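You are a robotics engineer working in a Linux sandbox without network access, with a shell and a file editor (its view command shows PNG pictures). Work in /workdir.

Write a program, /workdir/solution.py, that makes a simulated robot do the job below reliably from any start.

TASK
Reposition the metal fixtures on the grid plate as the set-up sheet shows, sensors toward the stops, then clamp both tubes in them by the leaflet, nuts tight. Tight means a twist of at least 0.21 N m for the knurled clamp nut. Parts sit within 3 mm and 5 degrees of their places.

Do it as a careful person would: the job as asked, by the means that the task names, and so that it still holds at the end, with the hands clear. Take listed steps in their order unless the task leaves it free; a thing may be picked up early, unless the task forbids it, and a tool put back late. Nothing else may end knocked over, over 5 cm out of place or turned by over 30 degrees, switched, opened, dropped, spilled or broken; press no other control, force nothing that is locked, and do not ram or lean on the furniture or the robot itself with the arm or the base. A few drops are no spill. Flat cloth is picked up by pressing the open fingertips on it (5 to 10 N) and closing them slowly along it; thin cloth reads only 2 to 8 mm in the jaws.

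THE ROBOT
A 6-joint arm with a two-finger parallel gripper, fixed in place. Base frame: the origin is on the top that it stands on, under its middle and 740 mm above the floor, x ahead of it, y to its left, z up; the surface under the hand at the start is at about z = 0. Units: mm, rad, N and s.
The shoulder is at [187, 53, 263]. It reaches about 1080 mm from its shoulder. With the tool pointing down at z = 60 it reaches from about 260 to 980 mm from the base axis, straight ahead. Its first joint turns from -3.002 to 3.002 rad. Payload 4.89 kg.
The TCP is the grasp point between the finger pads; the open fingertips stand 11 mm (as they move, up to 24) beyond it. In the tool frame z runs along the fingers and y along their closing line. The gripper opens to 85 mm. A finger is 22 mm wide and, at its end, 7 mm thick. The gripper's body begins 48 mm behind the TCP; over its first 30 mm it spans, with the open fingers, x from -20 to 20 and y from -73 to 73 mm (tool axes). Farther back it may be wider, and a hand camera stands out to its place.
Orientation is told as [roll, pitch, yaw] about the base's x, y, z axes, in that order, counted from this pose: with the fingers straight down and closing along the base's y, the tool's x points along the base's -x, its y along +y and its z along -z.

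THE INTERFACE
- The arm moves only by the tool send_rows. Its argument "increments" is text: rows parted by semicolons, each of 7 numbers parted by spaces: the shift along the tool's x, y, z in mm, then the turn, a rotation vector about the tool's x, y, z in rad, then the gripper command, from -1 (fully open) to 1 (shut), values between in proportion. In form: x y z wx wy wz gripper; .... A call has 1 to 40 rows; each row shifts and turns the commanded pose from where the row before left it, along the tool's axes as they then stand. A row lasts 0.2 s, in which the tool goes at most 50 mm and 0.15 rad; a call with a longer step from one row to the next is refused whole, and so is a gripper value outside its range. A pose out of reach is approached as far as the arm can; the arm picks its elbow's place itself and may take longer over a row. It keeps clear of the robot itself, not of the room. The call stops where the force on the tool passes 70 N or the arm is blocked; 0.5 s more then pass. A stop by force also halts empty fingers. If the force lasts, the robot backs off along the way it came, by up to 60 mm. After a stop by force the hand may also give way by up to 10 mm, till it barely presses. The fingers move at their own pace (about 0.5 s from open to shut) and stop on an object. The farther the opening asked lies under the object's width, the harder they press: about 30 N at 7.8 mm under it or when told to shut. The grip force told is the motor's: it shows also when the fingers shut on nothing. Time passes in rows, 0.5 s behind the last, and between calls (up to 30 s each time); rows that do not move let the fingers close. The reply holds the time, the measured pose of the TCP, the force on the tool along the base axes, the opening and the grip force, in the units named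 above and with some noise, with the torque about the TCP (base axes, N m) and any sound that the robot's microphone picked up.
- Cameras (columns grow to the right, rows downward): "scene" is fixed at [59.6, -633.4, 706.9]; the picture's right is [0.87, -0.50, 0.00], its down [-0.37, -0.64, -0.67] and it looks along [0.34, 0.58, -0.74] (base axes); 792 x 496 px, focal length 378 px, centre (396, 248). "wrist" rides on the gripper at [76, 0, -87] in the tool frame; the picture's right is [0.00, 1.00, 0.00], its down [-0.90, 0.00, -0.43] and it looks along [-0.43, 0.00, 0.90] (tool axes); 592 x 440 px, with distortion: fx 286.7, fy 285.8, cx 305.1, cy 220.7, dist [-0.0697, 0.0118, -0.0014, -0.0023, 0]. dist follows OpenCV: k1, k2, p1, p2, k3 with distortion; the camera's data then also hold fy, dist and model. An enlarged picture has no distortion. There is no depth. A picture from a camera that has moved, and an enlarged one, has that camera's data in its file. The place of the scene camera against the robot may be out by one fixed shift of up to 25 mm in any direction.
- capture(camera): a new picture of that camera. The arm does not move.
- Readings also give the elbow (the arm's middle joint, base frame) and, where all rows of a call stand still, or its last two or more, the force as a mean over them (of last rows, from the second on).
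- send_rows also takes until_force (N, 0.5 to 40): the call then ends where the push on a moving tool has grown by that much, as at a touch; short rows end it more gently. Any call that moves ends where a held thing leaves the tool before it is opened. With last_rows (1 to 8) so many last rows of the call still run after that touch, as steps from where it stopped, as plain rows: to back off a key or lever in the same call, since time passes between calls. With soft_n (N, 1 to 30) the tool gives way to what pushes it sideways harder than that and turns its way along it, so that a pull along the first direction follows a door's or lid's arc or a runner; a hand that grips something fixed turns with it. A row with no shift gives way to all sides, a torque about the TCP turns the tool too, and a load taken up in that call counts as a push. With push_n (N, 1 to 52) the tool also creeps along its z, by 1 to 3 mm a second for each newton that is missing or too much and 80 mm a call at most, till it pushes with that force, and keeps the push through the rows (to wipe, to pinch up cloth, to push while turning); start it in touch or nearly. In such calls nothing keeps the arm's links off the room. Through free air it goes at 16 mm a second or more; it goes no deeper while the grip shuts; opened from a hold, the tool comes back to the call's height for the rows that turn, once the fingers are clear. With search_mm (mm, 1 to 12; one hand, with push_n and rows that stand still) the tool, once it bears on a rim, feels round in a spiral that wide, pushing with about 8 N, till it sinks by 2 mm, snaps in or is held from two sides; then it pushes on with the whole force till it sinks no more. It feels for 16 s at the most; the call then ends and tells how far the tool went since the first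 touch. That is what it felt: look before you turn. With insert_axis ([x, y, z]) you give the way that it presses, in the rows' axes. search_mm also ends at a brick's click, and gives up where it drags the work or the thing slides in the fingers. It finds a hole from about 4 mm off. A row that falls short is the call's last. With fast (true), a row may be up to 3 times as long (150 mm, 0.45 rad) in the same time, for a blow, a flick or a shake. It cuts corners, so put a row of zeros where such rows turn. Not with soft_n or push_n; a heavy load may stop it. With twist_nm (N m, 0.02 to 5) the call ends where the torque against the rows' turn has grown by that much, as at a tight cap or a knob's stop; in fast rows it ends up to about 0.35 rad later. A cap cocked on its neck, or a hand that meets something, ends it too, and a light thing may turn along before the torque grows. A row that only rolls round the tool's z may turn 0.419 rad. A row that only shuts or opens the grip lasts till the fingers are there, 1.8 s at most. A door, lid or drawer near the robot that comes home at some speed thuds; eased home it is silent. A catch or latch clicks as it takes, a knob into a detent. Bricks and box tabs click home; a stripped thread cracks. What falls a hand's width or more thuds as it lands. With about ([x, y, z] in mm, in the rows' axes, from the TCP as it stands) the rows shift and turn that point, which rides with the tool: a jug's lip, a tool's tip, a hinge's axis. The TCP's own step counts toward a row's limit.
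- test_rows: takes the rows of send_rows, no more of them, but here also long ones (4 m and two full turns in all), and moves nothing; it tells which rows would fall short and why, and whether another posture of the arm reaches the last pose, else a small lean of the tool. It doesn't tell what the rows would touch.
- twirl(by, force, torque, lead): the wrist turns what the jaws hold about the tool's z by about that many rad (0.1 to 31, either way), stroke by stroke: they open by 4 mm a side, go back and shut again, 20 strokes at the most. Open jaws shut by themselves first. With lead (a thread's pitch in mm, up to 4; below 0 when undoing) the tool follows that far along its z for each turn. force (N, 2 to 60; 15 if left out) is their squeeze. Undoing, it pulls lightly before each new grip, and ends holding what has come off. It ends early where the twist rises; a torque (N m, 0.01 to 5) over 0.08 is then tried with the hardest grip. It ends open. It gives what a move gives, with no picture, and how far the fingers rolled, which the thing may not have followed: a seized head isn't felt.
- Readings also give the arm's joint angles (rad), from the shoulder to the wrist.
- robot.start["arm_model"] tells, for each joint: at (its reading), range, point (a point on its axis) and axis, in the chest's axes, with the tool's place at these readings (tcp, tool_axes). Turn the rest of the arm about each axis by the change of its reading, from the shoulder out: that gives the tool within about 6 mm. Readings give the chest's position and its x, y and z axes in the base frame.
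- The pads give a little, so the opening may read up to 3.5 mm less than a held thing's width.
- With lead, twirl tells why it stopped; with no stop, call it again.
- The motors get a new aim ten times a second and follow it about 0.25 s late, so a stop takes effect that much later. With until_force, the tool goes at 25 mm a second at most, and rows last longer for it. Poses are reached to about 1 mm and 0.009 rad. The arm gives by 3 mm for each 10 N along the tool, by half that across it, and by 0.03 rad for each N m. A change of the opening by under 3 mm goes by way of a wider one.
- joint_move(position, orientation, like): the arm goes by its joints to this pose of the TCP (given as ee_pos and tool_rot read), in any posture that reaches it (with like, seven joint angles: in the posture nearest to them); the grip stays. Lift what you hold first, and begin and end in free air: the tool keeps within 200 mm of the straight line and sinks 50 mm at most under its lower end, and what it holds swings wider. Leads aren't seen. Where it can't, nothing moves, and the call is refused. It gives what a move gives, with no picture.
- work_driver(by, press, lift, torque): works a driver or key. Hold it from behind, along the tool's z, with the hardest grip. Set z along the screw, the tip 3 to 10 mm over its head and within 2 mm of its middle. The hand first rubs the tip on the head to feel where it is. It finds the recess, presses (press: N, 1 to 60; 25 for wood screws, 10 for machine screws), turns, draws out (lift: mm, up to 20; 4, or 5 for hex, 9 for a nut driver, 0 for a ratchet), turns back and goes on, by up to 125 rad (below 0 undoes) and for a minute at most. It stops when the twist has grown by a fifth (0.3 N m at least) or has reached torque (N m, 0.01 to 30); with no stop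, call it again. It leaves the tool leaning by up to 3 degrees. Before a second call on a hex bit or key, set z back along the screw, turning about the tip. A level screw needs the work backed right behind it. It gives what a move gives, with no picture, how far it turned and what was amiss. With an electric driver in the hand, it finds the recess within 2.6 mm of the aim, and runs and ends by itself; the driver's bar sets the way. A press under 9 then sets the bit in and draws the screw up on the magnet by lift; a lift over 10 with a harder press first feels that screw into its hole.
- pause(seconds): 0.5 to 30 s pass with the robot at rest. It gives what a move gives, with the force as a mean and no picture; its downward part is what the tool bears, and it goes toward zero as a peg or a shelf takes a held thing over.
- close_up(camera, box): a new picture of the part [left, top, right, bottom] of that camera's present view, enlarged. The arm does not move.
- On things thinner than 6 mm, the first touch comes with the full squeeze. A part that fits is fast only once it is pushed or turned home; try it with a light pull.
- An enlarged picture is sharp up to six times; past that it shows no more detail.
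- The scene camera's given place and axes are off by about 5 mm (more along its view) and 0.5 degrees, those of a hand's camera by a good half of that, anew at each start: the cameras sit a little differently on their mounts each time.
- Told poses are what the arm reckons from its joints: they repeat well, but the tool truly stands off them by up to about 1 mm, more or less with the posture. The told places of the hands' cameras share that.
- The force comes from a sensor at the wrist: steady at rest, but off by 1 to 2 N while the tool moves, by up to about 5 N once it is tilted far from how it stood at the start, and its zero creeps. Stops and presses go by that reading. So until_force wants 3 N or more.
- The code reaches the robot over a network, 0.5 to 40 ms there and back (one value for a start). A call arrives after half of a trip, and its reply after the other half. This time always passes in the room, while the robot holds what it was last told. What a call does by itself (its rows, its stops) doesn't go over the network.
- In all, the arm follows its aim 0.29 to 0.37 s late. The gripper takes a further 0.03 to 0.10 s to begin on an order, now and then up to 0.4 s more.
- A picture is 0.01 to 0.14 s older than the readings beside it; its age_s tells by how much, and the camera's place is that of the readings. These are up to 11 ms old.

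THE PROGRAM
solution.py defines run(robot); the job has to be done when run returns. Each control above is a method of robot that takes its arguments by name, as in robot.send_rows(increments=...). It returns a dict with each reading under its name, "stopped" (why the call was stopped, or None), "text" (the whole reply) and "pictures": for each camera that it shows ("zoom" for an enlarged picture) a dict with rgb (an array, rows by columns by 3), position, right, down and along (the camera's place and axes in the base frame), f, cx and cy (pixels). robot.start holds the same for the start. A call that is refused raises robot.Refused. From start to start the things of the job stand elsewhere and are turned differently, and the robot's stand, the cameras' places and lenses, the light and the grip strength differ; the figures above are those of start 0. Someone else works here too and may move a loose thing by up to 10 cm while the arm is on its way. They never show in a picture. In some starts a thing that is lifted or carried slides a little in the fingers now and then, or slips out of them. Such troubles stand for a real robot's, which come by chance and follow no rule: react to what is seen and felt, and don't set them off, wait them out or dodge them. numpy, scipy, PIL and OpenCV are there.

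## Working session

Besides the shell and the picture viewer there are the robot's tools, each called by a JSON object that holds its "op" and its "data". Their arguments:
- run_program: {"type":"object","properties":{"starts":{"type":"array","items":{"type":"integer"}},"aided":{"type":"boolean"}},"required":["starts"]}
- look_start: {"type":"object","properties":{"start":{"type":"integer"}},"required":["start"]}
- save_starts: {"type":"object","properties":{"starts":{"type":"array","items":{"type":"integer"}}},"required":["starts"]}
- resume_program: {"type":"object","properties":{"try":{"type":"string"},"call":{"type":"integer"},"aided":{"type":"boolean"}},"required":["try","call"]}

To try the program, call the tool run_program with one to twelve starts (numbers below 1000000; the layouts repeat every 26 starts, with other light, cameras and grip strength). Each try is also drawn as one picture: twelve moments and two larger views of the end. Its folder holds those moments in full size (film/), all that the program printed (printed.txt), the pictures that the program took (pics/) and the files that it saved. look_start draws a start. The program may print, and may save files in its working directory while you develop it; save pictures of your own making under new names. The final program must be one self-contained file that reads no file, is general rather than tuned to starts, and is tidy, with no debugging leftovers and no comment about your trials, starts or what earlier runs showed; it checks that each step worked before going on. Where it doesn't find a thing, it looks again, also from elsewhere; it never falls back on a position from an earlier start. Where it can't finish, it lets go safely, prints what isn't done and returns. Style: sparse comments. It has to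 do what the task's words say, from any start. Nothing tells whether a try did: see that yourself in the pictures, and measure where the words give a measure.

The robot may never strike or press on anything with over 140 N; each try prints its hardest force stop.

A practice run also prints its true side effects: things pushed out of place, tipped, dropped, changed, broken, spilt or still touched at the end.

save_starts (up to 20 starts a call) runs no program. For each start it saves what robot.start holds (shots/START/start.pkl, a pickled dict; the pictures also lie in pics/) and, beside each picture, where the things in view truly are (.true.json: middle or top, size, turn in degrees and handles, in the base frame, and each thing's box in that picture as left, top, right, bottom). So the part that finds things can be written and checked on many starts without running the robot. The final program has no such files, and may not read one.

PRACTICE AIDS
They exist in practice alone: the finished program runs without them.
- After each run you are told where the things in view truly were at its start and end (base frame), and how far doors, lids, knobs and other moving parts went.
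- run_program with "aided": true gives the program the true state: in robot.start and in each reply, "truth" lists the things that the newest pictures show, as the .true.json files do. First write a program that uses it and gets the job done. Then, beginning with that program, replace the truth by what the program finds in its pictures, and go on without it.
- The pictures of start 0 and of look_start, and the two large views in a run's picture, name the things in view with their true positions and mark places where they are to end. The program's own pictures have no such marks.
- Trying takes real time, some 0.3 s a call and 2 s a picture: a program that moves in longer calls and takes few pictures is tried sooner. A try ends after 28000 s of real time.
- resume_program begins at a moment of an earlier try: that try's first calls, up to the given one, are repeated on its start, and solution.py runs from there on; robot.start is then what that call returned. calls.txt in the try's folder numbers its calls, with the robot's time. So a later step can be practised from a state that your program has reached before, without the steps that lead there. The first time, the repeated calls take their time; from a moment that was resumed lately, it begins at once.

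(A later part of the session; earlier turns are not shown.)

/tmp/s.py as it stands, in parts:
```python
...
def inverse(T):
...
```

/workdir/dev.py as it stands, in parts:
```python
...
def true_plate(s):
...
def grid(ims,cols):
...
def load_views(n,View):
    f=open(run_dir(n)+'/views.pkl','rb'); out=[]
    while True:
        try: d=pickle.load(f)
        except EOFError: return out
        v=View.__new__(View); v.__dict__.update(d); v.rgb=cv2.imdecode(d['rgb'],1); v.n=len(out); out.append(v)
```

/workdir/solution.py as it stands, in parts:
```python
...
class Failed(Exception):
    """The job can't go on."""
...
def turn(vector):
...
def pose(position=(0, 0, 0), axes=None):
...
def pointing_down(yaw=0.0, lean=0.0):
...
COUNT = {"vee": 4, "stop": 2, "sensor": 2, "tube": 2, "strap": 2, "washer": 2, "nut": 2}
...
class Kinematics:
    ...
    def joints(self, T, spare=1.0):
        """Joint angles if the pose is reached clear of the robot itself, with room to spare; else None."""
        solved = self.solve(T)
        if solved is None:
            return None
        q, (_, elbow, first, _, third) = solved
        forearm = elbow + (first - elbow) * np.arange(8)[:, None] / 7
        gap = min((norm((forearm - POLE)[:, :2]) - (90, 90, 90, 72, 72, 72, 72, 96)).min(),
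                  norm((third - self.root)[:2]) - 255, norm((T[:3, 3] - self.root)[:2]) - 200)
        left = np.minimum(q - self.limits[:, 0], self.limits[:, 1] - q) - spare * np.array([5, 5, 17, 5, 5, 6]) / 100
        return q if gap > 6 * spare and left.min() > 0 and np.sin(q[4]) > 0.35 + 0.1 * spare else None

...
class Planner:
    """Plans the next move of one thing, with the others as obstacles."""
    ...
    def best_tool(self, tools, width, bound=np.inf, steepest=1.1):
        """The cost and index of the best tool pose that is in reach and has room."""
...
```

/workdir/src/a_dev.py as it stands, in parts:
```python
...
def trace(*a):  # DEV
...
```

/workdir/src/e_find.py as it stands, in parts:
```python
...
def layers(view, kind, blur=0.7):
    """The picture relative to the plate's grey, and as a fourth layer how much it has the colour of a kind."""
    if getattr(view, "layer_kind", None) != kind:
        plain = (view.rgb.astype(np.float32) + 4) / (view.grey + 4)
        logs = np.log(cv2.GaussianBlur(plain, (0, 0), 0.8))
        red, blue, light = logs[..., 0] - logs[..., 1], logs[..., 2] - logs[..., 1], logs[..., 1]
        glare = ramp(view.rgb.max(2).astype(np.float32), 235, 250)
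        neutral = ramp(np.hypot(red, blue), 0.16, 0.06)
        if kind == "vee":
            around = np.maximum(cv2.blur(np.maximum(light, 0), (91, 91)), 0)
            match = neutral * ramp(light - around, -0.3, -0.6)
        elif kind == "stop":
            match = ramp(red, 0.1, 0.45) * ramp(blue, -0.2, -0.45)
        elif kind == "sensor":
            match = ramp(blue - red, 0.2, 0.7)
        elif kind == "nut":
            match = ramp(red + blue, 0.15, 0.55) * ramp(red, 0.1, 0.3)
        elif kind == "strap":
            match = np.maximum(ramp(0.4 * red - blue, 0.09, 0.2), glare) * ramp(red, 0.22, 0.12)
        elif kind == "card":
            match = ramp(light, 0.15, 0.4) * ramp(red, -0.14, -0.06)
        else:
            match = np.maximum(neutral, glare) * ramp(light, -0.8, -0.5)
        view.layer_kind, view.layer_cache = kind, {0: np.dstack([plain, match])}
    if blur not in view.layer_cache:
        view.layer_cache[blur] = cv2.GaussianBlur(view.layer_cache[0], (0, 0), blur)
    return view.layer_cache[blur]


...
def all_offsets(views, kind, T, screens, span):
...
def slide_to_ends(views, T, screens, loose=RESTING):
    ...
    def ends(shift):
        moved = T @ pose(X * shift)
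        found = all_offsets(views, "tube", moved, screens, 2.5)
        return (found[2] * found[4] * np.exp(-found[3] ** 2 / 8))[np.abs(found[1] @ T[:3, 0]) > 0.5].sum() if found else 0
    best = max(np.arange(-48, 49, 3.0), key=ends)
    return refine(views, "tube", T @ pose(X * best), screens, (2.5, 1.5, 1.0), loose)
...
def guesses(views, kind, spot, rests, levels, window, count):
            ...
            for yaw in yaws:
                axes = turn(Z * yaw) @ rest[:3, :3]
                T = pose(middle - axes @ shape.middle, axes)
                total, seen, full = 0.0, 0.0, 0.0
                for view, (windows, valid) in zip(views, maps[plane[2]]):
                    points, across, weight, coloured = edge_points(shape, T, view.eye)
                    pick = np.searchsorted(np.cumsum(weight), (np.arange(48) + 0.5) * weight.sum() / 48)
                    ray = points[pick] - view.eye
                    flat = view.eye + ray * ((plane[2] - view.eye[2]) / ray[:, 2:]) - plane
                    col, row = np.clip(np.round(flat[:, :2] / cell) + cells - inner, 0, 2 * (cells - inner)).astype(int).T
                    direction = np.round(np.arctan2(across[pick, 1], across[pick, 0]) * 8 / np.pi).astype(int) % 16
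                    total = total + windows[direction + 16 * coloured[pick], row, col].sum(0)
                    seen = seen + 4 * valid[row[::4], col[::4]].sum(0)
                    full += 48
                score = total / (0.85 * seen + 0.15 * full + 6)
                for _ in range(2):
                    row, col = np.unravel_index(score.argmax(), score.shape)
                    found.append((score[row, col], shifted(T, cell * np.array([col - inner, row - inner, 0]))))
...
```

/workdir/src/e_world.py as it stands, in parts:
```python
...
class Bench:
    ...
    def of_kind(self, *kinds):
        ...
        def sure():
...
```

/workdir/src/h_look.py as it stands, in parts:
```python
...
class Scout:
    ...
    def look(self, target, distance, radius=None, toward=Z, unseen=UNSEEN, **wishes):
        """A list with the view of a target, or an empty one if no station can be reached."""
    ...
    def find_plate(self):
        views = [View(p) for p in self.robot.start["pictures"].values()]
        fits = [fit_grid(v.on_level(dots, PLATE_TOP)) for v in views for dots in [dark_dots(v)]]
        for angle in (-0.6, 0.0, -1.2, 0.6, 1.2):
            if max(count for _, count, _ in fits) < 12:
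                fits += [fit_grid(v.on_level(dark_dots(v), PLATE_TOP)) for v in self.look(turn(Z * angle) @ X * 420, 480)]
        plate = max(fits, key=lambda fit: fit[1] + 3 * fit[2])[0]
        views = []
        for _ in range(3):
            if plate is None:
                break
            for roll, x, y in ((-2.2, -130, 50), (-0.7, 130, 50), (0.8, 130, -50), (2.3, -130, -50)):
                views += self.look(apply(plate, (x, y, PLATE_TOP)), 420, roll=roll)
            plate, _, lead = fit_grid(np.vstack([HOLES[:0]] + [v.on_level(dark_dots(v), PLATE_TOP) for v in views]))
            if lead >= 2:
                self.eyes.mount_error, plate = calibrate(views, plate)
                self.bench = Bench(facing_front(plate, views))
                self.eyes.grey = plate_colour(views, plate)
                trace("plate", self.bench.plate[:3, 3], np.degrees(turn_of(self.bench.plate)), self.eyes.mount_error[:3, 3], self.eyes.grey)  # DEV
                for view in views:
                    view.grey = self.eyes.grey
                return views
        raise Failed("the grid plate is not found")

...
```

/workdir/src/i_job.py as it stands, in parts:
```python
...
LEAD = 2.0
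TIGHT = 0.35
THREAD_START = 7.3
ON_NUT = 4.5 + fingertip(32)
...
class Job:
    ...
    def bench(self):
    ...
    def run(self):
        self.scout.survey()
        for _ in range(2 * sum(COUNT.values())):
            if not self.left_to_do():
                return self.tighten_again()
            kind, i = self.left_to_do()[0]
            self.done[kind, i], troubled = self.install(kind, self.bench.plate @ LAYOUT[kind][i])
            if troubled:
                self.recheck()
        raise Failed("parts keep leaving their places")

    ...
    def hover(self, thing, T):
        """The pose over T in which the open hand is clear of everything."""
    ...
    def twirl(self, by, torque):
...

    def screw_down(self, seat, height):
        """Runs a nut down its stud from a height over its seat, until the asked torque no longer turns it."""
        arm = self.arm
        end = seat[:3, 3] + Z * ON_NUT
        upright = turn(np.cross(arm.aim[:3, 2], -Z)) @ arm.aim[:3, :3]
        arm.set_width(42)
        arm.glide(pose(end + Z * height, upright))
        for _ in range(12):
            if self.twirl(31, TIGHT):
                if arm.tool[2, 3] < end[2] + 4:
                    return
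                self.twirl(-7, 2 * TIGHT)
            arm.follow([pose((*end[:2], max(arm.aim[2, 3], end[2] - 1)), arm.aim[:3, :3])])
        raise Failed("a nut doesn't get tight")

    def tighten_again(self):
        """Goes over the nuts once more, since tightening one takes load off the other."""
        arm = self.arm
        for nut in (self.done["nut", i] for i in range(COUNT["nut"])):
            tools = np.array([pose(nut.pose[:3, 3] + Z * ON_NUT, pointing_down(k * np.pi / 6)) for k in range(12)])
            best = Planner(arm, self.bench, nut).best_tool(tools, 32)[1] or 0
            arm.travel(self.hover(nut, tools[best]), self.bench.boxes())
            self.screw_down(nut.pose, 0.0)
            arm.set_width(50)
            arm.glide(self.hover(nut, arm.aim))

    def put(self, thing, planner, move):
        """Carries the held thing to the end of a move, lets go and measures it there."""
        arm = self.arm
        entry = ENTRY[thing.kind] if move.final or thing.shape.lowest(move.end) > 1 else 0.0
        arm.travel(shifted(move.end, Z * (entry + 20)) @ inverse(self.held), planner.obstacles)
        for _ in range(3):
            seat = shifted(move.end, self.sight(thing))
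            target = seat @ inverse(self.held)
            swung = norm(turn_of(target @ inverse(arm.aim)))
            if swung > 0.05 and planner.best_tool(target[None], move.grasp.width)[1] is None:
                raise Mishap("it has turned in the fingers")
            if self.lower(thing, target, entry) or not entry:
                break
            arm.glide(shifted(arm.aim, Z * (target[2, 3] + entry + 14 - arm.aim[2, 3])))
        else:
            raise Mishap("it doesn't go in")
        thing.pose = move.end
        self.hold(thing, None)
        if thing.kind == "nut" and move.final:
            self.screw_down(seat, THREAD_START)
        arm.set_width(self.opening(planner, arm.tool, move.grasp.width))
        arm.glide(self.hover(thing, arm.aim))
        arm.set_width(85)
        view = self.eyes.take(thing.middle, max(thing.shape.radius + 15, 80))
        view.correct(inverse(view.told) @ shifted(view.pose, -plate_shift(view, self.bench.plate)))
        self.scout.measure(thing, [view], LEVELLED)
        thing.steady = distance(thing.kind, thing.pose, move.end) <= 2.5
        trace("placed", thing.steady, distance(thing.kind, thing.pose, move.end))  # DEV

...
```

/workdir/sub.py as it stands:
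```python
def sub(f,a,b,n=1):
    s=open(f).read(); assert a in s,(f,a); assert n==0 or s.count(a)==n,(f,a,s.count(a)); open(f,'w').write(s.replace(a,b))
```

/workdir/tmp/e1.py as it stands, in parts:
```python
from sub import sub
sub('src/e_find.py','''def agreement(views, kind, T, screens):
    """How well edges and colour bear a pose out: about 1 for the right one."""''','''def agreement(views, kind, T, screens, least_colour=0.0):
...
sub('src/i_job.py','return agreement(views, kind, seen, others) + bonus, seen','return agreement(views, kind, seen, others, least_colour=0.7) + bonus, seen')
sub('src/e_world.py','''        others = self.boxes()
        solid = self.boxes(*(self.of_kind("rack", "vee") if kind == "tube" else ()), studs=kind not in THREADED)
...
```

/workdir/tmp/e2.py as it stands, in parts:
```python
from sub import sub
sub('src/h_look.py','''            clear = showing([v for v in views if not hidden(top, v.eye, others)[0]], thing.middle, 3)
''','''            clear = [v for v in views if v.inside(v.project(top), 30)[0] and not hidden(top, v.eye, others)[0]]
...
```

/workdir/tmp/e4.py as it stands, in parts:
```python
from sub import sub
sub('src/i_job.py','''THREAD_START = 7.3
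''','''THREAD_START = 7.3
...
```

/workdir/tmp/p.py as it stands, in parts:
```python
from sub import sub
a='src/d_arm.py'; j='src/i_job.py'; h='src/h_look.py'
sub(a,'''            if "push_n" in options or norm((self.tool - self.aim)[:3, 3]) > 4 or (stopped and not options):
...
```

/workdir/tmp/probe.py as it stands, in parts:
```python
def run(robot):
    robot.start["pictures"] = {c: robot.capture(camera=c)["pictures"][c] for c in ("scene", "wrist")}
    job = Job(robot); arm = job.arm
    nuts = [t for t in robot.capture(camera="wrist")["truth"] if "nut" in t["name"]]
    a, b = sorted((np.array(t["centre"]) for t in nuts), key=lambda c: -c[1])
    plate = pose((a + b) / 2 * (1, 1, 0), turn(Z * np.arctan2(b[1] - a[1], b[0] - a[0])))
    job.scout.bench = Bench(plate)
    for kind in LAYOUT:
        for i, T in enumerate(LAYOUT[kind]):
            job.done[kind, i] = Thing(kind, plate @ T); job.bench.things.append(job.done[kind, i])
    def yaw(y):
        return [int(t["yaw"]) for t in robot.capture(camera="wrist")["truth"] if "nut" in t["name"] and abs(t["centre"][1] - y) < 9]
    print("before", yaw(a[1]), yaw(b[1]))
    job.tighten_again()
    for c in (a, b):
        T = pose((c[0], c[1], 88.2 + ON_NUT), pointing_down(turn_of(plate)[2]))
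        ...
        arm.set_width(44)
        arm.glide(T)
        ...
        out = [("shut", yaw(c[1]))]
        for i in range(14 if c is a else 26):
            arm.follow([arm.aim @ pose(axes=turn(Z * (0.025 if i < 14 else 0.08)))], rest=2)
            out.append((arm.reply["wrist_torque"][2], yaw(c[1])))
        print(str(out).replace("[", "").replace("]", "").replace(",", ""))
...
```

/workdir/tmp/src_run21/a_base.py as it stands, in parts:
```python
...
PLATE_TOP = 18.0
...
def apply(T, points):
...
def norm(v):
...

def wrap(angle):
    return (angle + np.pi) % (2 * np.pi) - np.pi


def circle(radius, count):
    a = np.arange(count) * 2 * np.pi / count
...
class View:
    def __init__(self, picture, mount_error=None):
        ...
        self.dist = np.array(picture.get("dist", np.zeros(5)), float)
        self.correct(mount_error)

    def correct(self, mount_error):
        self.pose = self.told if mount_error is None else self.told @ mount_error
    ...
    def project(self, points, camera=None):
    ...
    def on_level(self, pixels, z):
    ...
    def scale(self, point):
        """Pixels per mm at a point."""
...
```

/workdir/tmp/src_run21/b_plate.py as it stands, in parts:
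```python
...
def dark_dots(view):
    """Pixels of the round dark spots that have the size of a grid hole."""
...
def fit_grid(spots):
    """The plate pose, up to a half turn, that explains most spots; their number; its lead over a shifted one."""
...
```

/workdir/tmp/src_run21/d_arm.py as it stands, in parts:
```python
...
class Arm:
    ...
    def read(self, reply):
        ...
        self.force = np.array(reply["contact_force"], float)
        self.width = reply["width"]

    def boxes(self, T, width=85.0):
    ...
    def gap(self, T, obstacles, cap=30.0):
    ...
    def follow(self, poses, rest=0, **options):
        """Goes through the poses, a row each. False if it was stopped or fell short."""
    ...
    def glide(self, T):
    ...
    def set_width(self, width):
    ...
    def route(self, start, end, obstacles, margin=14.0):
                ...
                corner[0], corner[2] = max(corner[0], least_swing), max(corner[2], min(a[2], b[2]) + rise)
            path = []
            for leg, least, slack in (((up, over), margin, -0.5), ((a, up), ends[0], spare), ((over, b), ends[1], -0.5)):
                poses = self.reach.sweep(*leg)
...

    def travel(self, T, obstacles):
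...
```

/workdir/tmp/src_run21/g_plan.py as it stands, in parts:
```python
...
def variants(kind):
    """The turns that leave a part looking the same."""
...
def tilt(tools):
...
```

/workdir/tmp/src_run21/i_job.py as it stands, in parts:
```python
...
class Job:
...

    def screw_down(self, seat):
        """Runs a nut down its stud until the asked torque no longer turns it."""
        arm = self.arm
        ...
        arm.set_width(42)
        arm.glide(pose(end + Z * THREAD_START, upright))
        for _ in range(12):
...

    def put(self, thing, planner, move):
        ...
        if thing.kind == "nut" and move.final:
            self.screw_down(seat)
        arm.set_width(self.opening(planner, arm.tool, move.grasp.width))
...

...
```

```bash
cd /workdir && cat > tmp/e5.py <<'E'
from sub import sub
s=open('src/i_job.py').read()
a=s.index('    def tighten_again(self):'); b=s.index('    def put(self')
s=s[:a]+'''    def firm_up(self, nut):
        """Turns a seated nut on in small steps, as the twist reads true only at rest. Gives the twist that it bore."""
        arm = self.arm
        tools = np.array([pose(nut.pose[:3, 3] + Z * ON_NUT, pointing_down(k * np.pi / 6)) for k in range(12)])
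        grip = tools[Planner(arm, self.bench, nut).best_tool(tools, 32)[1] or 0]
        arm.travel(self.hover(nut, grip), self.bench.boxes())
        arm.set_width(46)
        arm.glide(grip)
        zero, twists = arm.twist, [0.0, 0.0]
        arm.set_width(0)
        while sorted(twists)[-2] < FIRM and len(twists) < 20:
            arm.follow([arm.aim @ pose(axes=turn(Z * 0.05))], rest=2)
            twists.append(arm.twist - zero)
        trace("firm", np.array(twists[2:]))  # DEV
        arm.set_width(50)
        arm.glide(self.hover(nut, arm.aim))
        return sorted(twists)[-2]

    def tighten(self):
        """Goes over the nuts in turn, at least twice, since tightening one may take load off the other."""
        for done in range(4):
            twists = [self.firm_up(self.done["nut", i]) for i in range(COUNT["nut"])]
            if done and min(twists) > TIGHT:
                print("The nuts bear {:.2f} and {:.2f} N m.".format(*twists))
                return
        raise Failed("a nut doesn't get tight")

'''+s[b:]
s=s.replace('return self.tighten_again()','return self.tighten()')
s=s.replace('TIGHT = 0.35\n','TIGHT, SEATED, FIRM = 0.28, 0.35, 0.4  # N m\n').replace('self.twirl(31, TIGHT)','self.twirl(31, SEATED)').replace('2 * TIGHT','2 * SEATED')
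s=s.replace('''    def screw_down(self, seat, height):
        """Runs a nut down its stud from a height over its seat, until the asked torque no longer turns it."""''','''    def screw_down(self, seat):
        """Runs a nut down its stud until it is seated."""''').replace('end + Z * height, upright','end + Z * THREAD_START, upright').replace('self.screw_down(seat, THREAD_START)','self.screw_down(seat)')
s=s.replace('''arm.aim[:3, :3])])
        raise Failed("a nut doesn't get tight")''','''arm.aim[:3, :3])])
        raise Failed("a nut doesn't run down its stud")''')
open('src/i_job.py','w').write(s)
sub('src/d_arm.py','''        self.width = reply["width"]
''','''        self.width, self.twist = reply["width"], reply["wrist_torque"][2]
''')
sub('tmp/probe.py','job.tighten_again()','job.tighten(); print([l[6:] for l in open("log.txt") if " firm " in l])')
sub('tmp/probe.py','range(14 if c is a else 26)','range(8)')
E
./py tmp/e5.py; ./build && cat tmp/probe.py >> solution.py; tail -2 runs/022_start4/calls.txt
```

```text
1927 solution.py
392 983.3 s send_rows
393 983.3 s capture
```

{"op": "resume_program", "data": {"try": "021_start2", "call": 626, "aided": true}}

```text
start 2: the program ran to its end; ended at 1555 s after 136 calls; force stops 0; side effects: none; picture: runs/029_start2/film.png
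truly, at the start (base frame, mm): vee fixture middle [385.0, -67.0, 30.0], turned -135.0 degrees; vee fixture middle [640.0, -322.0, 30.0], turned -135.0 degrees; vee fixture middle [442.0, -11.0, 30.0], turned -135.0 degrees; vee fixture middle [697.0, -265.0, 30.0], turned -135.0 degrees; end stop middle [551.0, 30.0, 10.0], turned -135.0 degrees; end stop middle [725.0, -237.0, 43.0], turned -135.0 degrees; sensor post middle [393.0, -299.0, 38.0], turned -148.0 degrees; sensor post middle [660.0, -658.0, 38.0], turned -176.0 degrees; cut tube middle [277.0, 98.0, 31.0], turned 45.0 degrees; cut tube middle [387.0, 31.0, 19.0], turned 46.0 degrees; clamp strap middle [773.0, -314.0, 10.0], turned 137.0 degrees; thick washer middle [702.0, -534.0, 4.0], turned -129.0 degrees; clamp strap middle [827.0, -398.0, 10.0], turned 56.0 degrees; thick washer middle [570.0, -546.0, 4.0], turned 133.0 degrees; knurled clamp nut middle [607.0, -476.0, 10.0], turned -52.0 degrees; knurled clamp nut middle [755.0, -449.0, 10.0], turned 16.0 degrees
truly, at the end (base frame, mm): vee fixture middle [442.0, -152.0, 29.0], turned -45.0 degrees; vee fixture middle [555.0, -265.0, 29.0], turned -45.0 degrees; vee fixture middle [499.0, -95.0, 29.0], turned -45.0 degrees; vee fixture middle [612.0, -209.0, 30.0], turned 135.0 degrees; end stop middle [470.0, -67.0, 43.0], turned -45.0 degrees; end stop middle [414.0, -124.0, 43.0], turned 135.0 degrees; sensor post middle [636.0, -233.0, 43.0], turned -45.0 degrees; sensor post middle [580.0, -290.0, 43.0], turned -45.0 degrees; cut tube middle [492.0, -202.0, 55.0], turned -45.0 degrees; cut tube middle [550.0, -146.0, 55.0], turned -45.0 degrees; clamp strap middle [498.0, -152.0, 70.0], turned 133.0 degrees; thick washer middle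 [556.0, -208.0, 84.0], turned -115.0 degrees; clamp strap middle [556.0, -209.0, 70.0], turned 134.0 degrees; thick washer middle [499.0, -152.0, 84.0], turned 151.0 degrees; knurled clamp nut middle [499.0, -152.0, 97.0], turned 169.0 degrees; knurled clamp nut middle [555.0, -209.0, 98.0], turned -86.0 degrees
before [-136] [-64]
The nuts bear 0.36 and 0.41 N m.
['firm [0.16 0.13 0.15 0.17 0.18 0.16 0.23 0.25 0.27 0.21 0.28 0.26 0.24 0.2  0.3  0.24 0.16 0.18]\n', 'firm [0.16 0.38 0.34 0.36 0.37 0.2  0.34 0.24 0.27 0.13 0.1  0.21 0.12 0.09 0.18 0.38 0.33 0.39]\n', 'firm [0.28 0.22 0.22 0.17 0.16 0.25 0.22 0.17 0.2  0.19 0.17 0.11 0.04 0.26 0.34 0.31 0.36 0.42]\n', 'firm [ 0.12  0.17  0.09 -0.09  0.27  0.51  0.41]\n']
('shut' 173) (0.34 173) (0.2 172) (0.23 172) (0.31 171) (0.3 171) (0.29 170) (0.23 170) (0.27 169)
('shut' -83) (0.33 -83) (0.31 -83) (0.47 -84) (0.38 -84) (0.39 -85) (0.41 -85) (0.33 -85) (0.33 -86)
```

```bash
cd /workdir && cat > tmp/e6.py <<'E'
from sub import sub
sub('src/i_job.py','''        for done in range(4):
            twists = [self.firm_up(self.done["nut", i]) for i in range(COUNT["nut"])]
            if done and min(twists) > TIGHT:
                print("The nuts bear {:.2f} and {:.2f} N m.".format(*twists))
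                return
        raise Failed("a nut doesn't get tight")
''','''        for earlier in range(5):
            twists = [self.firm_up(self.done["nut", i]) for i in range(COUNT["nut"])]
            if earlier and min(twists) > SEATED:
                break
        print("The nuts bear {:.2f} and {:.2f} N m.".format(*twists))
        if min(twists) < TIGHT:
            raise Failed("a nut doesn't get tight")
''')
s=open('tmp/probe.py').read()
s=s.replace('''        return [int(t["yaw"]) for t in robot.capture(camera="wrist")["truth"] if "nut" in t["name"] and''','''        return [int(t["yaw"]) for t in robot.capture(camera="wrist")["truth"] if ("nut" in t["name"] or "strap" in t["name"]) and''')
s=s.replace('range(8)','range(5 if c is a else 24)').replace('0.025 if i < 14 else 0.08','0.025 if i < 5 else 0.1')
s=s.replace('''            out.append((arm.reply["wrist_torque"][2], yaw(c[1])))''','''            out.append((arm.reply["wrist_torque"][2], yaw(c[1]), [l for l in arm.reply["text"].split("\\n") if "sound" in l or "crack" in l]))
            if i == 4: print("rest", [robot.pause(seconds=0.5)["wrist_torque"][2] for _ in range(8)])''')
open('tmp/probe.py','w').write(s)
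E
./py tmp/e6.py; ./build && cat tmp/probe.py >> solution.py
```

```text
1928 solution.py
```

{"op": "resume_program", "data": {"try": "022_start4", "call": 392, "aided": true}}

```text
start 4: the program ran to its end; ended at 1130 s after 152 calls; force stops 0; side effects: none; picture: runs/030_start4/film.png
truly, at the start (base frame, mm): vee fixture middle [385.0, 4.0, 30.0], turned -135.0 degrees; vee fixture middle [640.0, -251.0, 30.0], turned -135.0 degrees; vee fixture middle [442.0, 60.0, 30.0], turned -135.0 degrees; vee fixture middle [696.0, -194.0, 30.0], turned -135.0 degrees; end stop middle [470.0, 88.0, 43.0], turned -135.0 degrees; end stop middle [725.0, -166.0, 43.0], turned -135.0 degrees; sensor post middle [275.0, -220.0, 38.0], turned 150.0 degrees; sensor post middle [361.0, -185.0, 15.0], turned -1.0 degrees; cut tube middle [277.0, 168.0, 31.0], turned 45.0 degrees; cut tube middle [317.0, 136.0, 31.0], turned 45.0 degrees; clamp strap middle [793.0, -386.0, 10.0], turned -70.0 degrees; clamp strap middle [503.0, -385.0, 10.0], turned 77.0 degrees; thick washer middle [825.0, -230.0, 4.0], turned 83.0 degrees; knurled clamp nut middle [735.0, -304.0, 10.0], turned -84.0 degrees; knurled clamp nut middle [675.0, -410.0, 10.0], turned -151.0 degrees
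truly, at the end (base frame, mm): vee fixture middle [442.0, -81.0, 29.0], turned -45.0 degrees; vee fixture middle [555.0, -194.0, 29.0], turned -45.0 degrees; vee fixture middle [498.0, -25.0, 29.0], turned -45.0 degrees; vee fixture middle [612.0, -138.0, 29.0], turned 135.0 degrees; end stop middle [470.0, 4.0, 43.0], turned -45.0 degrees; end stop middle [414.0, -53.0, 43.0], turned -45.0 degrees; sensor post middle [580.0, -219.0, 43.0], turned -45.0 degrees; sensor post middle [637.0, -163.0, 43.0], turned -45.0 degrees; cut tube middle [492.0, -131.0, 55.0], turned -45.0 degrees; cut tube middle [549.0, -76.0, 55.0], turned -45.0 degrees; clamp strap middle [555.0, -139.0, 70.0], turned -46.0 degrees; thick washer middle [499.0, -82.0, 84.0], turned -170.0 degrees; clamp strap middle [498.0, -82.0, 70.0], turned 134.0 degrees; thick washer middle [555.0, -138.0, 84.0], turned 82.0 degrees; knurled clamp nut middle [499.0, -81.0, 97.0], turned 122.0 degrees; knurled clamp nut middle [555.0, -138.0, 98.0], turned 78.0 degrees
before [135, -171] [-45, 123]
The nuts bear 0.47 and 0.40 N m.
['firm [0.1  0.11 0.14 0.14 0.17 0.16 0.13 0.19 0.2  0.2  0.16 0.26 0.21 0.24 0.36 0.29 0.33 0.35]\n', 'firm [0.25 0.32 0.36 0.41 0.5 ]\n', 'firm [0.27 0.19 0.13 0.21 0.33 0.32 0.27 0.38 0.47 0.48]\n', 'firm [0.4  0.51]\n']
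rest [-0.05, -0.15, -0.1, 0.02, -0.14, -0.04, -0.03, -0.05]
('shut' 134 123) (0.13 134 123 ) (0.27 134 122 ) (0.12 134 122 ) (0.21 134 122 ) (0.12 134 122 )
rest [0.34, 0.12, 0.02, 0.0, -0.05, 0.09, 0.15, 0.15]
('shut' -45 110) (0.56 -45 109 ) (0.32 -45 108 ) (0.48 -45 107 ) (0.39 -45 107 ) (0.52 -45 107 ) (0.08 -45 106 ) (0.02 -45 106 ) (-0.05 -45 106 ) (0.45 -45 106 ) (0.46 -45 101 ) (0.5 -45 96 ) (0.57 -45 91 ) (0.71 -46 86 ) (0.9 -46 81 ) (0.61 -46 81 ) (0.52 -46 81 ) (0.26 -46 81 ) (0.2 -46 80 ) (0.13 -46 80 ) (0.8 -46 80 ) (0.54 -46 79 ) (0.47 -46 78 ) (0.45 -46 78 ) (0.25 -46 78 )
```

```bash
cd /workdir && cat > tmp/e7.py <<'E'
from sub import sub
sub('src/i_job.py','''        """Goes over the nuts in turn, at least twice, since tightening one may take load off the other."""
        for earlier in range(5):
            twists = [self.firm_up(self.done["nut", i]) for i in range(COUNT["nut"])]
            if earlier and min(twists) > SEATED:''','''        """Goes over the nuts in turn several times, since tightening one takes load off the other."""
        for rounds in range(1, 7):
            twists = [self.firm_up(self.done["nut", i]) for i in range(COUNT["nut"])]
            if rounds >= 3 and min(twists) > SEATED:''')
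E
./py tmp/e7.py; ./build final; python3 - <<'E'
import ast,re
s=open('/workdir/solution.py').read(); t=ast.parse(s)
names=[n.name for n in ast.walk(t) if isinstance(n,(ast.FunctionDef,ast.ClassDef))]
names+=[x.id for n in t.body if isinstance(n,ast.Assign) for tg in n.targets for x in ast.walk(tg) if isinstance(x,ast.Name)]
names+=[a.asname or a.name for n in t.body if isinstance(n,(ast.Import,ast.ImportFrom)) for a in n.names]
print('unused',[n for n in set(names) if len(re.findall(r'\b'+n+r'\b',s))<2])
st={n.attr for n in ast.walk(t) if isinstance(n,ast.Attribute) and isinstance(n.ctx,ast.Store)}; ld={n.attr for n in ast.walk(t) if isinstance(n,ast.Attribute) and isinstance(n.ctx,ast.Load)}
print('attrs',st-ld)
for f in ast.walk(t):
    if isinstance(f,ast.FunctionDef):
        L={n.id for n in ast.walk(f) if isinstance(n,ast.Name) and isinstance(n.ctx,ast.Load)}
        S={n.id for n in ast.walk(f) if isinstance(n,ast.Name) and isinstance(n.ctx,ast.Store)}|{a.arg for a in f.args.args}
        u=S-L-{'_','self'}
        if u: print(f.name,u)
print('long',[(i+1,len(l)) for i,l in enumerate(s.split('\n')) if len(l)>120])
print('dev',re.findall(r'.*(?:DEV|DEBUG|trace|truth|open\(|INJECT).*',s))
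print('blank3',[s[:m.start()].count('\n') for m in re.finditer(r'\n\n\n\n',s)])
print([l.strip() for l in s.split('\n') if '#' in l and '-----' not in l])
E
```

```text
1878 solution.py
unused ['wrap']
attrs {'layer_kind'}
long [(482, 130), (703, 121), (846, 122), (887, 122), (948, 122), (1062, 121), (1151, 121), (1296, 126), (1413, 124), (1454, 122)]
dev ['            longest = max(max(norm(s[:3, 3]) / 21, np.arccos(min(1, (np.trace(s) - 2) / 2)) / 0.07) for s in steps)']
blank3 []
["# The places on the set-up sheet, in the leaflet's order, and how far each part slides down to its seat.", 'GIVE = 0.35  # mm for each N', "# The camera's told place has an offset of its own, so it is reckoned from the tool's.", '# closing axis, width, point between the pads, how far the fingertips may pass it, drawback', 'TIGHT, SEATED, FIRM = 0.28, 0.35, 0.4  # N m']
```

```bash
cd /workdir && for n in 482 703 846 887 948 1062 1151 1296 1413 1454; do sed -n "${n}p" solution.py; done
```

```text
        return np.r_[(view.project(apply(plate, holes) + shift) - dots).ravel() / view.scale(apply(plate, holes[0])), 0.2 * shift]
            for leg, least, slack in (((up, over), margin, -0.5), ((a, up), ends[0], spare), ((over, b), ends[1], -0.5)):
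            w = clear * weight / 15 / noise ** 2 / (1 + ((offset - slope @ step) / (noise + 0.4 * tolerance * span)) ** 2)
        return (found[2] * found[4] * np.exp(-found[3] ** 2 / 8))[np.abs(found[1] @ T[:3, 0]) > 0.5].sum() if found else 0
                    col, row = np.clip(np.round(flat[:, :2] / cell) + cells - inner, 0, 2 * (cells - inner)).astype(int).T
    up = max((rest[2, :3] @ s[:3, :3] for rest in shape.rests for s in variants(thing.kind)), key=lambda u: u @ T[2, :3])
        unexplained = [s for s in spots if all(norm(s - t.middle) > t.shape.radius for t in sure() + self.of_kind(kind))]
        for i in np.flatnonzero((tilt(tools) < steepest) & (np.abs(tools[:, 2, 1]) < 0.5) & (costs < bound) & (lowest > 0.7)):
                ways.append((0.1 * norm(shift) - gap(shift) + 30 * (squeeze > 0) + 3 * max(squeeze, 0), free[index], shift))
                fits += [fit_grid(v.on_level(dark_dots(v), PLATE_TOP)) for v in self.look(turn(Z * angle) @ X * 420, 480)]
```

```bash
cd /workdir && cat > tmp/e8.py <<'E'
from sub import sub
sub('src/a_base.py','''def wrap(angle):
    return (angle + np.pi) % (2 * np.pi) - np.pi


''','')
sub('src/a_base.py','''        self.correct(mount_error)

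''','''        self.grey = self.hand = self.layer_kind = self.layer_cache = None
        self.correct(mount_error)

''')
sub('src/e_find.py','if getattr(view, "layer_kind", None) != kind:','if view.layer_kind != kind:')
sub('dev.py',"v=View.__new__(View); v.__dict__.update(d);","v=View.__new__(View); v.__dict__.update(d); v.layer_kind=None;")
sub('src/b_plate.py','''        return np.r_[(view.project(apply(plate, holes) + shift) - dots).ravel() / view.scale(apply(plate, holes[0])), 0.2 * shift]''',
'''        off = view.project(apply(plate, holes) + shift) - dots
        return np.r_[off.ravel() / view.scale(apply(plate, holes[0])), 0.2 * shift]''')
sub('src/d_arm.py','''            path = []
            for leg, least, slack in (((up, over), margin, -0.5), ((a, up), ends[0], spare), ((over, b), ends[1], -0.5)):''',
'''            legs = ((up, over), margin, -0.5), ((a, up), ends[0], spare), ((over, b), ends[1], -0.5)
            path = []
            for leg, least, slack in legs:''')
sub('src/e_find.py','''            w = clear * weight / 15 / noise ** 2 / (1 + ((offset - slope @ step) / (noise + 0.4 * tolerance * span)) ** 2)''',
'''            miss = (offset - slope @ step) / (noise + 0.4 * tolerance * span)
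            w = clear * weight / 15 / noise ** 2 / (1 + miss ** 2)''')
sub('src/e_find.py','''        moved = T @ pose(X * shift)
        found = all_offsets(views, "tube", moved, screens, 2.5)
        return (found[2] * found[4] * np.exp(-found[3] ** 2 / 8))[np.abs(found[1] @ T[:3, 0]) > 0.5].sum() if found else 0
''','''        found = all_offsets(views, "tube", T @ pose(X * shift), screens, 2.5)
        if not found:
            return 0
        _, across, weight, offset, clear, _, _ = found
        return (weight * clear * np.exp(-offset ** 2 / 8))[np.abs(across @ T[:3, 0]) > 0.5].sum()

''')
sub('src/e_find.py','''                    flat = view.eye + ray * ((plane[2] - view.eye[2]) / ray[:, 2:]) - plane
                    col, row = np.clip(np.round(flat[:, :2] / cell) + cells - inner, 0, 2 * (cells - inner)).astype(int).T''',
'''                    flat = (view.eye + ray * ((plane[2] - view.eye[2]) / ray[:, 2:]) - plane)[:, :2]
                    col, row = np.clip(np.round(flat / cell) + cells - inner, 0, 2 * (cells - inner)).astype(int).T''')
sub('src/e_world.py','''    up = max((rest[2, :3] @ s[:3, :3] for rest in shape.rests for s in variants(thing.kind)), key=lambda u: u @ T[2, :3])''',
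'''    ups = [rest[2, :3] @ s[:3, :3] for rest in shape.rests for s in variants(thing.kind)]
    up = max(ups, key=lambda u: u @ T[2, :3])''')
sub('src/e_world.py','''        unexplained = [s for s in spots if all(norm(s - t.middle) > t.shape.radius for t in sure() + self.of_kind(kind))]''',
'''        known = sure() + self.of_kind(kind)
        unexplained = [s for s in spots if all(norm(s - t.middle) > t.shape.radius for t in known)]''')
sub('src/g_plan.py','''        for i in np.flatnonzero((tilt(tools) < steepest) & (np.abs(tools[:, 2, 1]) < 0.5) & (costs < bound) & (lowest > 0.7)):''',
'''        upright = (tilt(tools) < steepest) & (np.abs(tools[:, 2, 1]) < 0.5)
        for i in np.flatnonzero(upright & (costs < bound) & (lowest > 0.7)):''')
sub('src/g_plan.py','''                ways.append((0.1 * norm(shift) - gap(shift) + 30 * (squeeze > 0) + 3 * max(squeeze, 0), free[index], shift))''',
'''                cost = 0.1 * norm(shift) - gap(shift) + 30 * (squeeze > 0) + 3 * max(squeeze, 0)
                ways.append((cost, free[index], shift))''')
sub('src/h_look.py','''        fits = [fit_grid(v.on_level(dots, PLATE_TOP)) for v in views for dots in [dark_dots(v)]]''','''        fits = [fit_grid(v.on_level(dark_dots(v), PLATE_TOP)) for v in views]''')
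sub('src/h_look.py','''                fits += [fit_grid(v.on_level(dark_dots(v), PLATE_TOP)) for v in self.look(turn(Z * angle) @ X * 420, 480)]''',
'''                views = self.look(turn(Z * angle) @ X * 420, 480)
                fits += [fit_grid(v.on_level(dark_dots(v), PLATE_TOP)) for v in views]''')
E
./py tmp/e8.py && ./build final && awk 'length>120' solution.py | wc -l && grep -n "wrap" solution.py | head -3; cp solution.py tmp/final_v1.py
```

```text
1886 solution.py
0
```

{"op": "run_program", "data": {"starts": [54,69]}}

```text
start 54: the program ran to its end; ended at 1328 s after 596 calls; force stops 0; side effects: none; picture: runs/031_start54/film.png
truly, at the start (base frame, mm): vee fixture middle [385.0, -67.0, 30.0], turned -135.0 degrees; vee fixture middle [640.0, -322.0, 30.0], turned -135.0 degrees; vee fixture middle [442.0, -11.0, 30.0], turned -135.0 degrees; vee fixture middle [696.0, -265.0, 30.0], turned -135.0 degrees; end stop middle [551.0, 30.0, 10.0], turned -135.0 degrees; end stop middle [725.0, -237.0, 43.0], turned -135.0 degrees; sensor post middle [393.0, -299.0, 38.0], turned -148.0 degrees; sensor post middle [660.0, -658.0, 38.0], turned -176.0 degrees; cut tube middle [277.0, 98.0, 31.0], turned 45.0 degrees; cut tube middle [387.0, 31.0, 19.0], turned 46.0 degrees; clamp strap middle [773.0, -314.0, 10.0], turned 137.0 degrees; thick washer middle [702.0, -534.0, 4.0], turned -129.0 degrees; clamp strap middle [827.0, -398.0, 10.0], turned 56.0 degrees; thick washer middle [570.0, -546.0, 4.0], turned 133.0 degrees; knurled clamp nut middle [607.0, -476.0, 10.0], turned -52.0 degrees; knurled clamp nut middle [755.0, -449.0, 10.0], turned 16.0 degrees
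truly, at the end (base frame, mm): vee fixture middle [442.0, -152.0, 29.0], turned -45.0 degrees; vee fixture middle [555.0, -265.0, 29.0], turned -45.0 degrees; vee fixture middle [498.0, -96.0, 29.0], turned -45.0 degrees; vee fixture middle [612.0, -209.0, 29.0], turned 135.0 degrees; end stop middle [470.0, -67.0, 43.0], turned -45.0 degrees; end stop middle [413.0, -124.0, 43.0], turned -45.0 degrees; sensor post middle [636.0, -233.0, 43.0], turned -45.0 degrees; sensor post middle [580.0, -290.0, 43.0], turned -45.0 degrees; cut tube middle [492.0, -202.0, 55.0], turned -45.0 degrees; cut tube middle [550.0, -147.0, 55.0], turned 135.0 degrees; clamp strap middle [498.0, -152.0, 70.0], turned 133.0 degrees; thick washer middle [556.0, -209.0, 84.0], turned -114.0 degrees; clamp strap middle [555.0, -209.0, 70.0], turned 135.0 degrees; thick washer middle [499.0, -152.0, 83.0], turned 143.0 degrees; knurled clamp nut middle [499.0, -152.0, 97.0], turned 163.0 degrees; knurled clamp nut middle [555.0, -209.0, 98.0], turned -87.0 degrees
vee: it slipped out
sensor: it slipped out
tube: it has turned in the fingers
nut: it slipped out
The nuts bear 0.39 and 0.35 N m.

start 69: the program ran to its end; ended at 1116 s after 473 calls; force stops 0; side effects: none; picture: runs/031_start69/film.png
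truly, at the start (base frame, mm): vee fixture middle [421.0, -32.0, 30.0], turned -135.0 degrees; vee fixture middle [675.0, -286.0, 30.0], turned -135.0 degrees; vee fixture middle [477.0, 25.0, 30.0], turned -135.0 degrees; vee fixture middle [732.0, -230.0, 30.0], turned -135.0 degrees; end stop middle [506.0, 53.0, 43.0], turned -135.0 degrees; end stop middle [760.0, -202.0, 43.0], turned -135.0 degrees; sensor post middle [405.0, 77.0, 17.0], turned -77.0 degrees; sensor post middle [769.0, -348.0, 38.0], turned 81.0 degrees; cut tube middle [313.0, 133.0, 31.0], turned 45.0 degrees; cut tube middle [353.0, 101.0, 31.0], turned 45.0 degrees; clamp strap middle [758.0, -140.0, 10.0], turned -133.0 degrees; thick washer middle [723.0, -451.0, 4.0], turned 30.0 degrees; clamp strap middle [883.0, -437.0, 10.0], turned 128.0 degrees; thick washer middle [551.0, -443.0, 4.0], turned 118.0 degrees; knurled clamp nut middle [599.0, -493.0, 10.0], turned 138.0 degrees; knurled clamp nut middle [749.0, -564.0, 10.0], turned -72.0 degrees
truly, at the end (base frame, mm): vee fixture middle [477.0, -117.0, 30.0], turned -45.0 degrees; vee fixture middle [590.0, -230.0, 30.0], turned -45.0 degrees; vee fixture middle [534.0, -60.0, 30.0], turned 135.0 degrees; vee fixture middle [647.0, -173.0, 30.0], turned 135.0 degrees; end stop middle [506.0, -32.0, 43.0], turned -45.0 degrees; end stop middle [449.0, -89.0, 43.0], turned -45.0 degrees; sensor post middle [615.0, -255.0, 43.0], turned -45.0 degrees; sensor post middle [672.0, -198.0, 43.0], turned -45.0 degrees; cut tube middle [527.0, -167.0, 55.0], turned -45.0 degrees; cut tube middle [585.0, -111.0, 55.0], turned -45.0 degrees; clamp strap middle [534.0, -116.0, 70.0], turned -46.0 degrees; thick washer middle [591.0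, -173.0, 84.0], turned 44.0 degrees; clamp strap middle [591.0, -172.0, 70.0], turned -46.0 degrees; thick washer middle [534.0, -116.0, 84.0], turned 139.0 degrees; knurled clamp nut middle [534.0, -117.0, 98.0], turned 33.0 degrees; knurled clamp nut middle [590.0, -173.0, 98.0], turned -172.0 degrees
strap: the grip missed
The nuts bear 0.47 and 0.38 N m.
```

```bash
cd /workdir; ls runs/031_start54/film | tr '\n' ' '
```

```text
00_0s.png 01_45s.png 02_97s.png 03_144s.png 04_215s.png 05_272s.png 06_384s.png 07_479s.png 08_715s.png 09_1067s.png 10_1183s.png 11_1328s.png 
```

View /workdir/runs/031_start54/film.png

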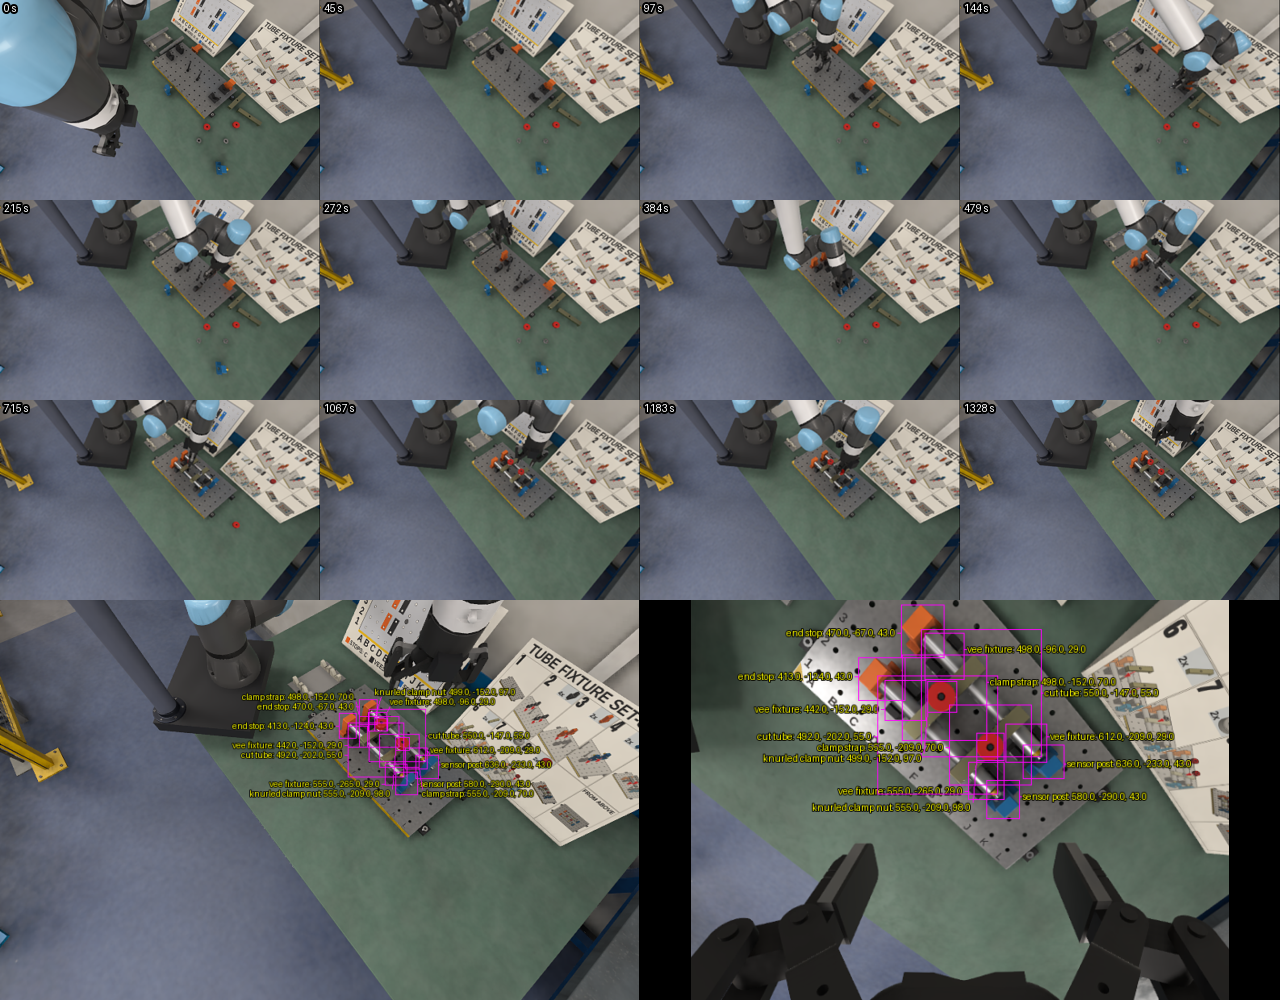

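```bash
cd /workdir && ls runs | head -9 | tr '\n' ' '; ls runs/001*/ runs/001*/pics runs/002*/pics 2>/dev/null | grep -v json | tr '\n' ' '; ./py - <<'E'
from exp.notes import *
o=[]
for f in sorted(glob.glob('runs/02[0-3]_*')):
    n=f[5:].replace('start',''); s=int(n.split('_')[1]); vs=load_views(n,View); P=inverse(true_plate(s)); seq={1:[],-1:[]}
    for v in vs:
        for t in v.truth or []:
            p=apply(P,t['centre'])
            if 'tube' in t['name'] and abs(p[2]-55.5)<1.1 and abs(abs(p[1])-40)<2 and abs(p[0]+8)<5: seq[int(np.sign(p[1]))].append(round(p[0],1))
    o+=[(q[0],q[-1]) for q in seq.values() if q]
o=np.array(o); print(len(o),o.mean(0),o.std(0),o.min(0),o.max(0)); print(np.sort(o[:,1]))
E
```

```text
003_start18 004_start18 005_start7 006_start11 007_start14 008_start1 008_start10 008_start12 008_start17 40 [-8.49 -8.46] [0.72 0.77] [-9.9 -9.9] [-6.9 -6.9]
[-9.9 -9.9 -9.2 -9.2 -9.2 -9.2 -9.2 -9.2 -9.2 -9.1 -9.  -9.  -9.  -9.  -9.  -9.  -9.  -8.5 -8.5 -8.5 -8.5 -8.5 -8.5 -8.3 -8.3 -8.3 -8.3 -8.  -7.8 -7.8 -7.8 -7.8 -7.8 -7.6 -7.6 -7.6 -7.1 -7.1 -6.9
 -6.9]
```

```bash
cd /workdir; ls runs/00[3-7]*/pics | grep -v json | tr '\n' ' ' | cut -c1-900; ls *.png tmp/*.png | tr '\n' ' '
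```

```text
runs/003_start18/pics: 000_scene.png 000_wrist.png 001_zoom.png 002_zoom.png 003_zoom.png 004_zoom.png 005_zoom.png 006_zoom.png 007_zoom.png 008_zoom.png 009_zoom.png 010_zoom.png 011_zoom.png 012_zoom.png  runs/004_start18/pics: 000_scene.png 000_wrist.png 002_wrist.png 004_wrist.png 007_wrist.png 009_wrist.png 011_wrist.png 014_wrist.png 015_zoom.png 017_wrist.png 018_zoom.png 021_wrist.png 022_zoom.png 024_wrist.png 025_zoom.png 027_zoom.png 030_zoom.png 032_zoom.png 035_zoom.png 037_zoom.png 040_zoom.png 042_zoom.png 044_zoom.png 047_zoom.png 049_zoom.png 051_zoom.png 054_zoom.png  runs/005_start7/pics: 000_scene.png 000_wrist.png 002_wrist.png 005_wrist.png 007_wrist.png 010_wrist.png 012_wrist.png 015_wrist.png 017_zoom.png 020_zoom.png 022_zoom.png 024_zoom.png 027_zoom.png 029_zoom.png 031_zoom.png 034_zoom.png 036_wrist.png 039_zoom.png 041_zoom.png 044_zoom.png 088_scene.png  
tmp/a.png tmp/b.png tmp/m0.png tmp/m12.png tmp/m18.png tmp/m24.png tmp/m6.png ls: cannot access '*.png': No such file or directory
```

```bash
cd /workdir && ./py - <<'E'
from dev import *
ims=[cv2.resize(cv2.imread(f'runs/003_start18/pics/{i:03d}_zoom.png'),(480,300),interpolation=cv2.INTER_AREA) for i in range(1,13)]
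cv2.imwrite('tmp/a.png',grid(ims,4))
E
```

```text
(no output)
```

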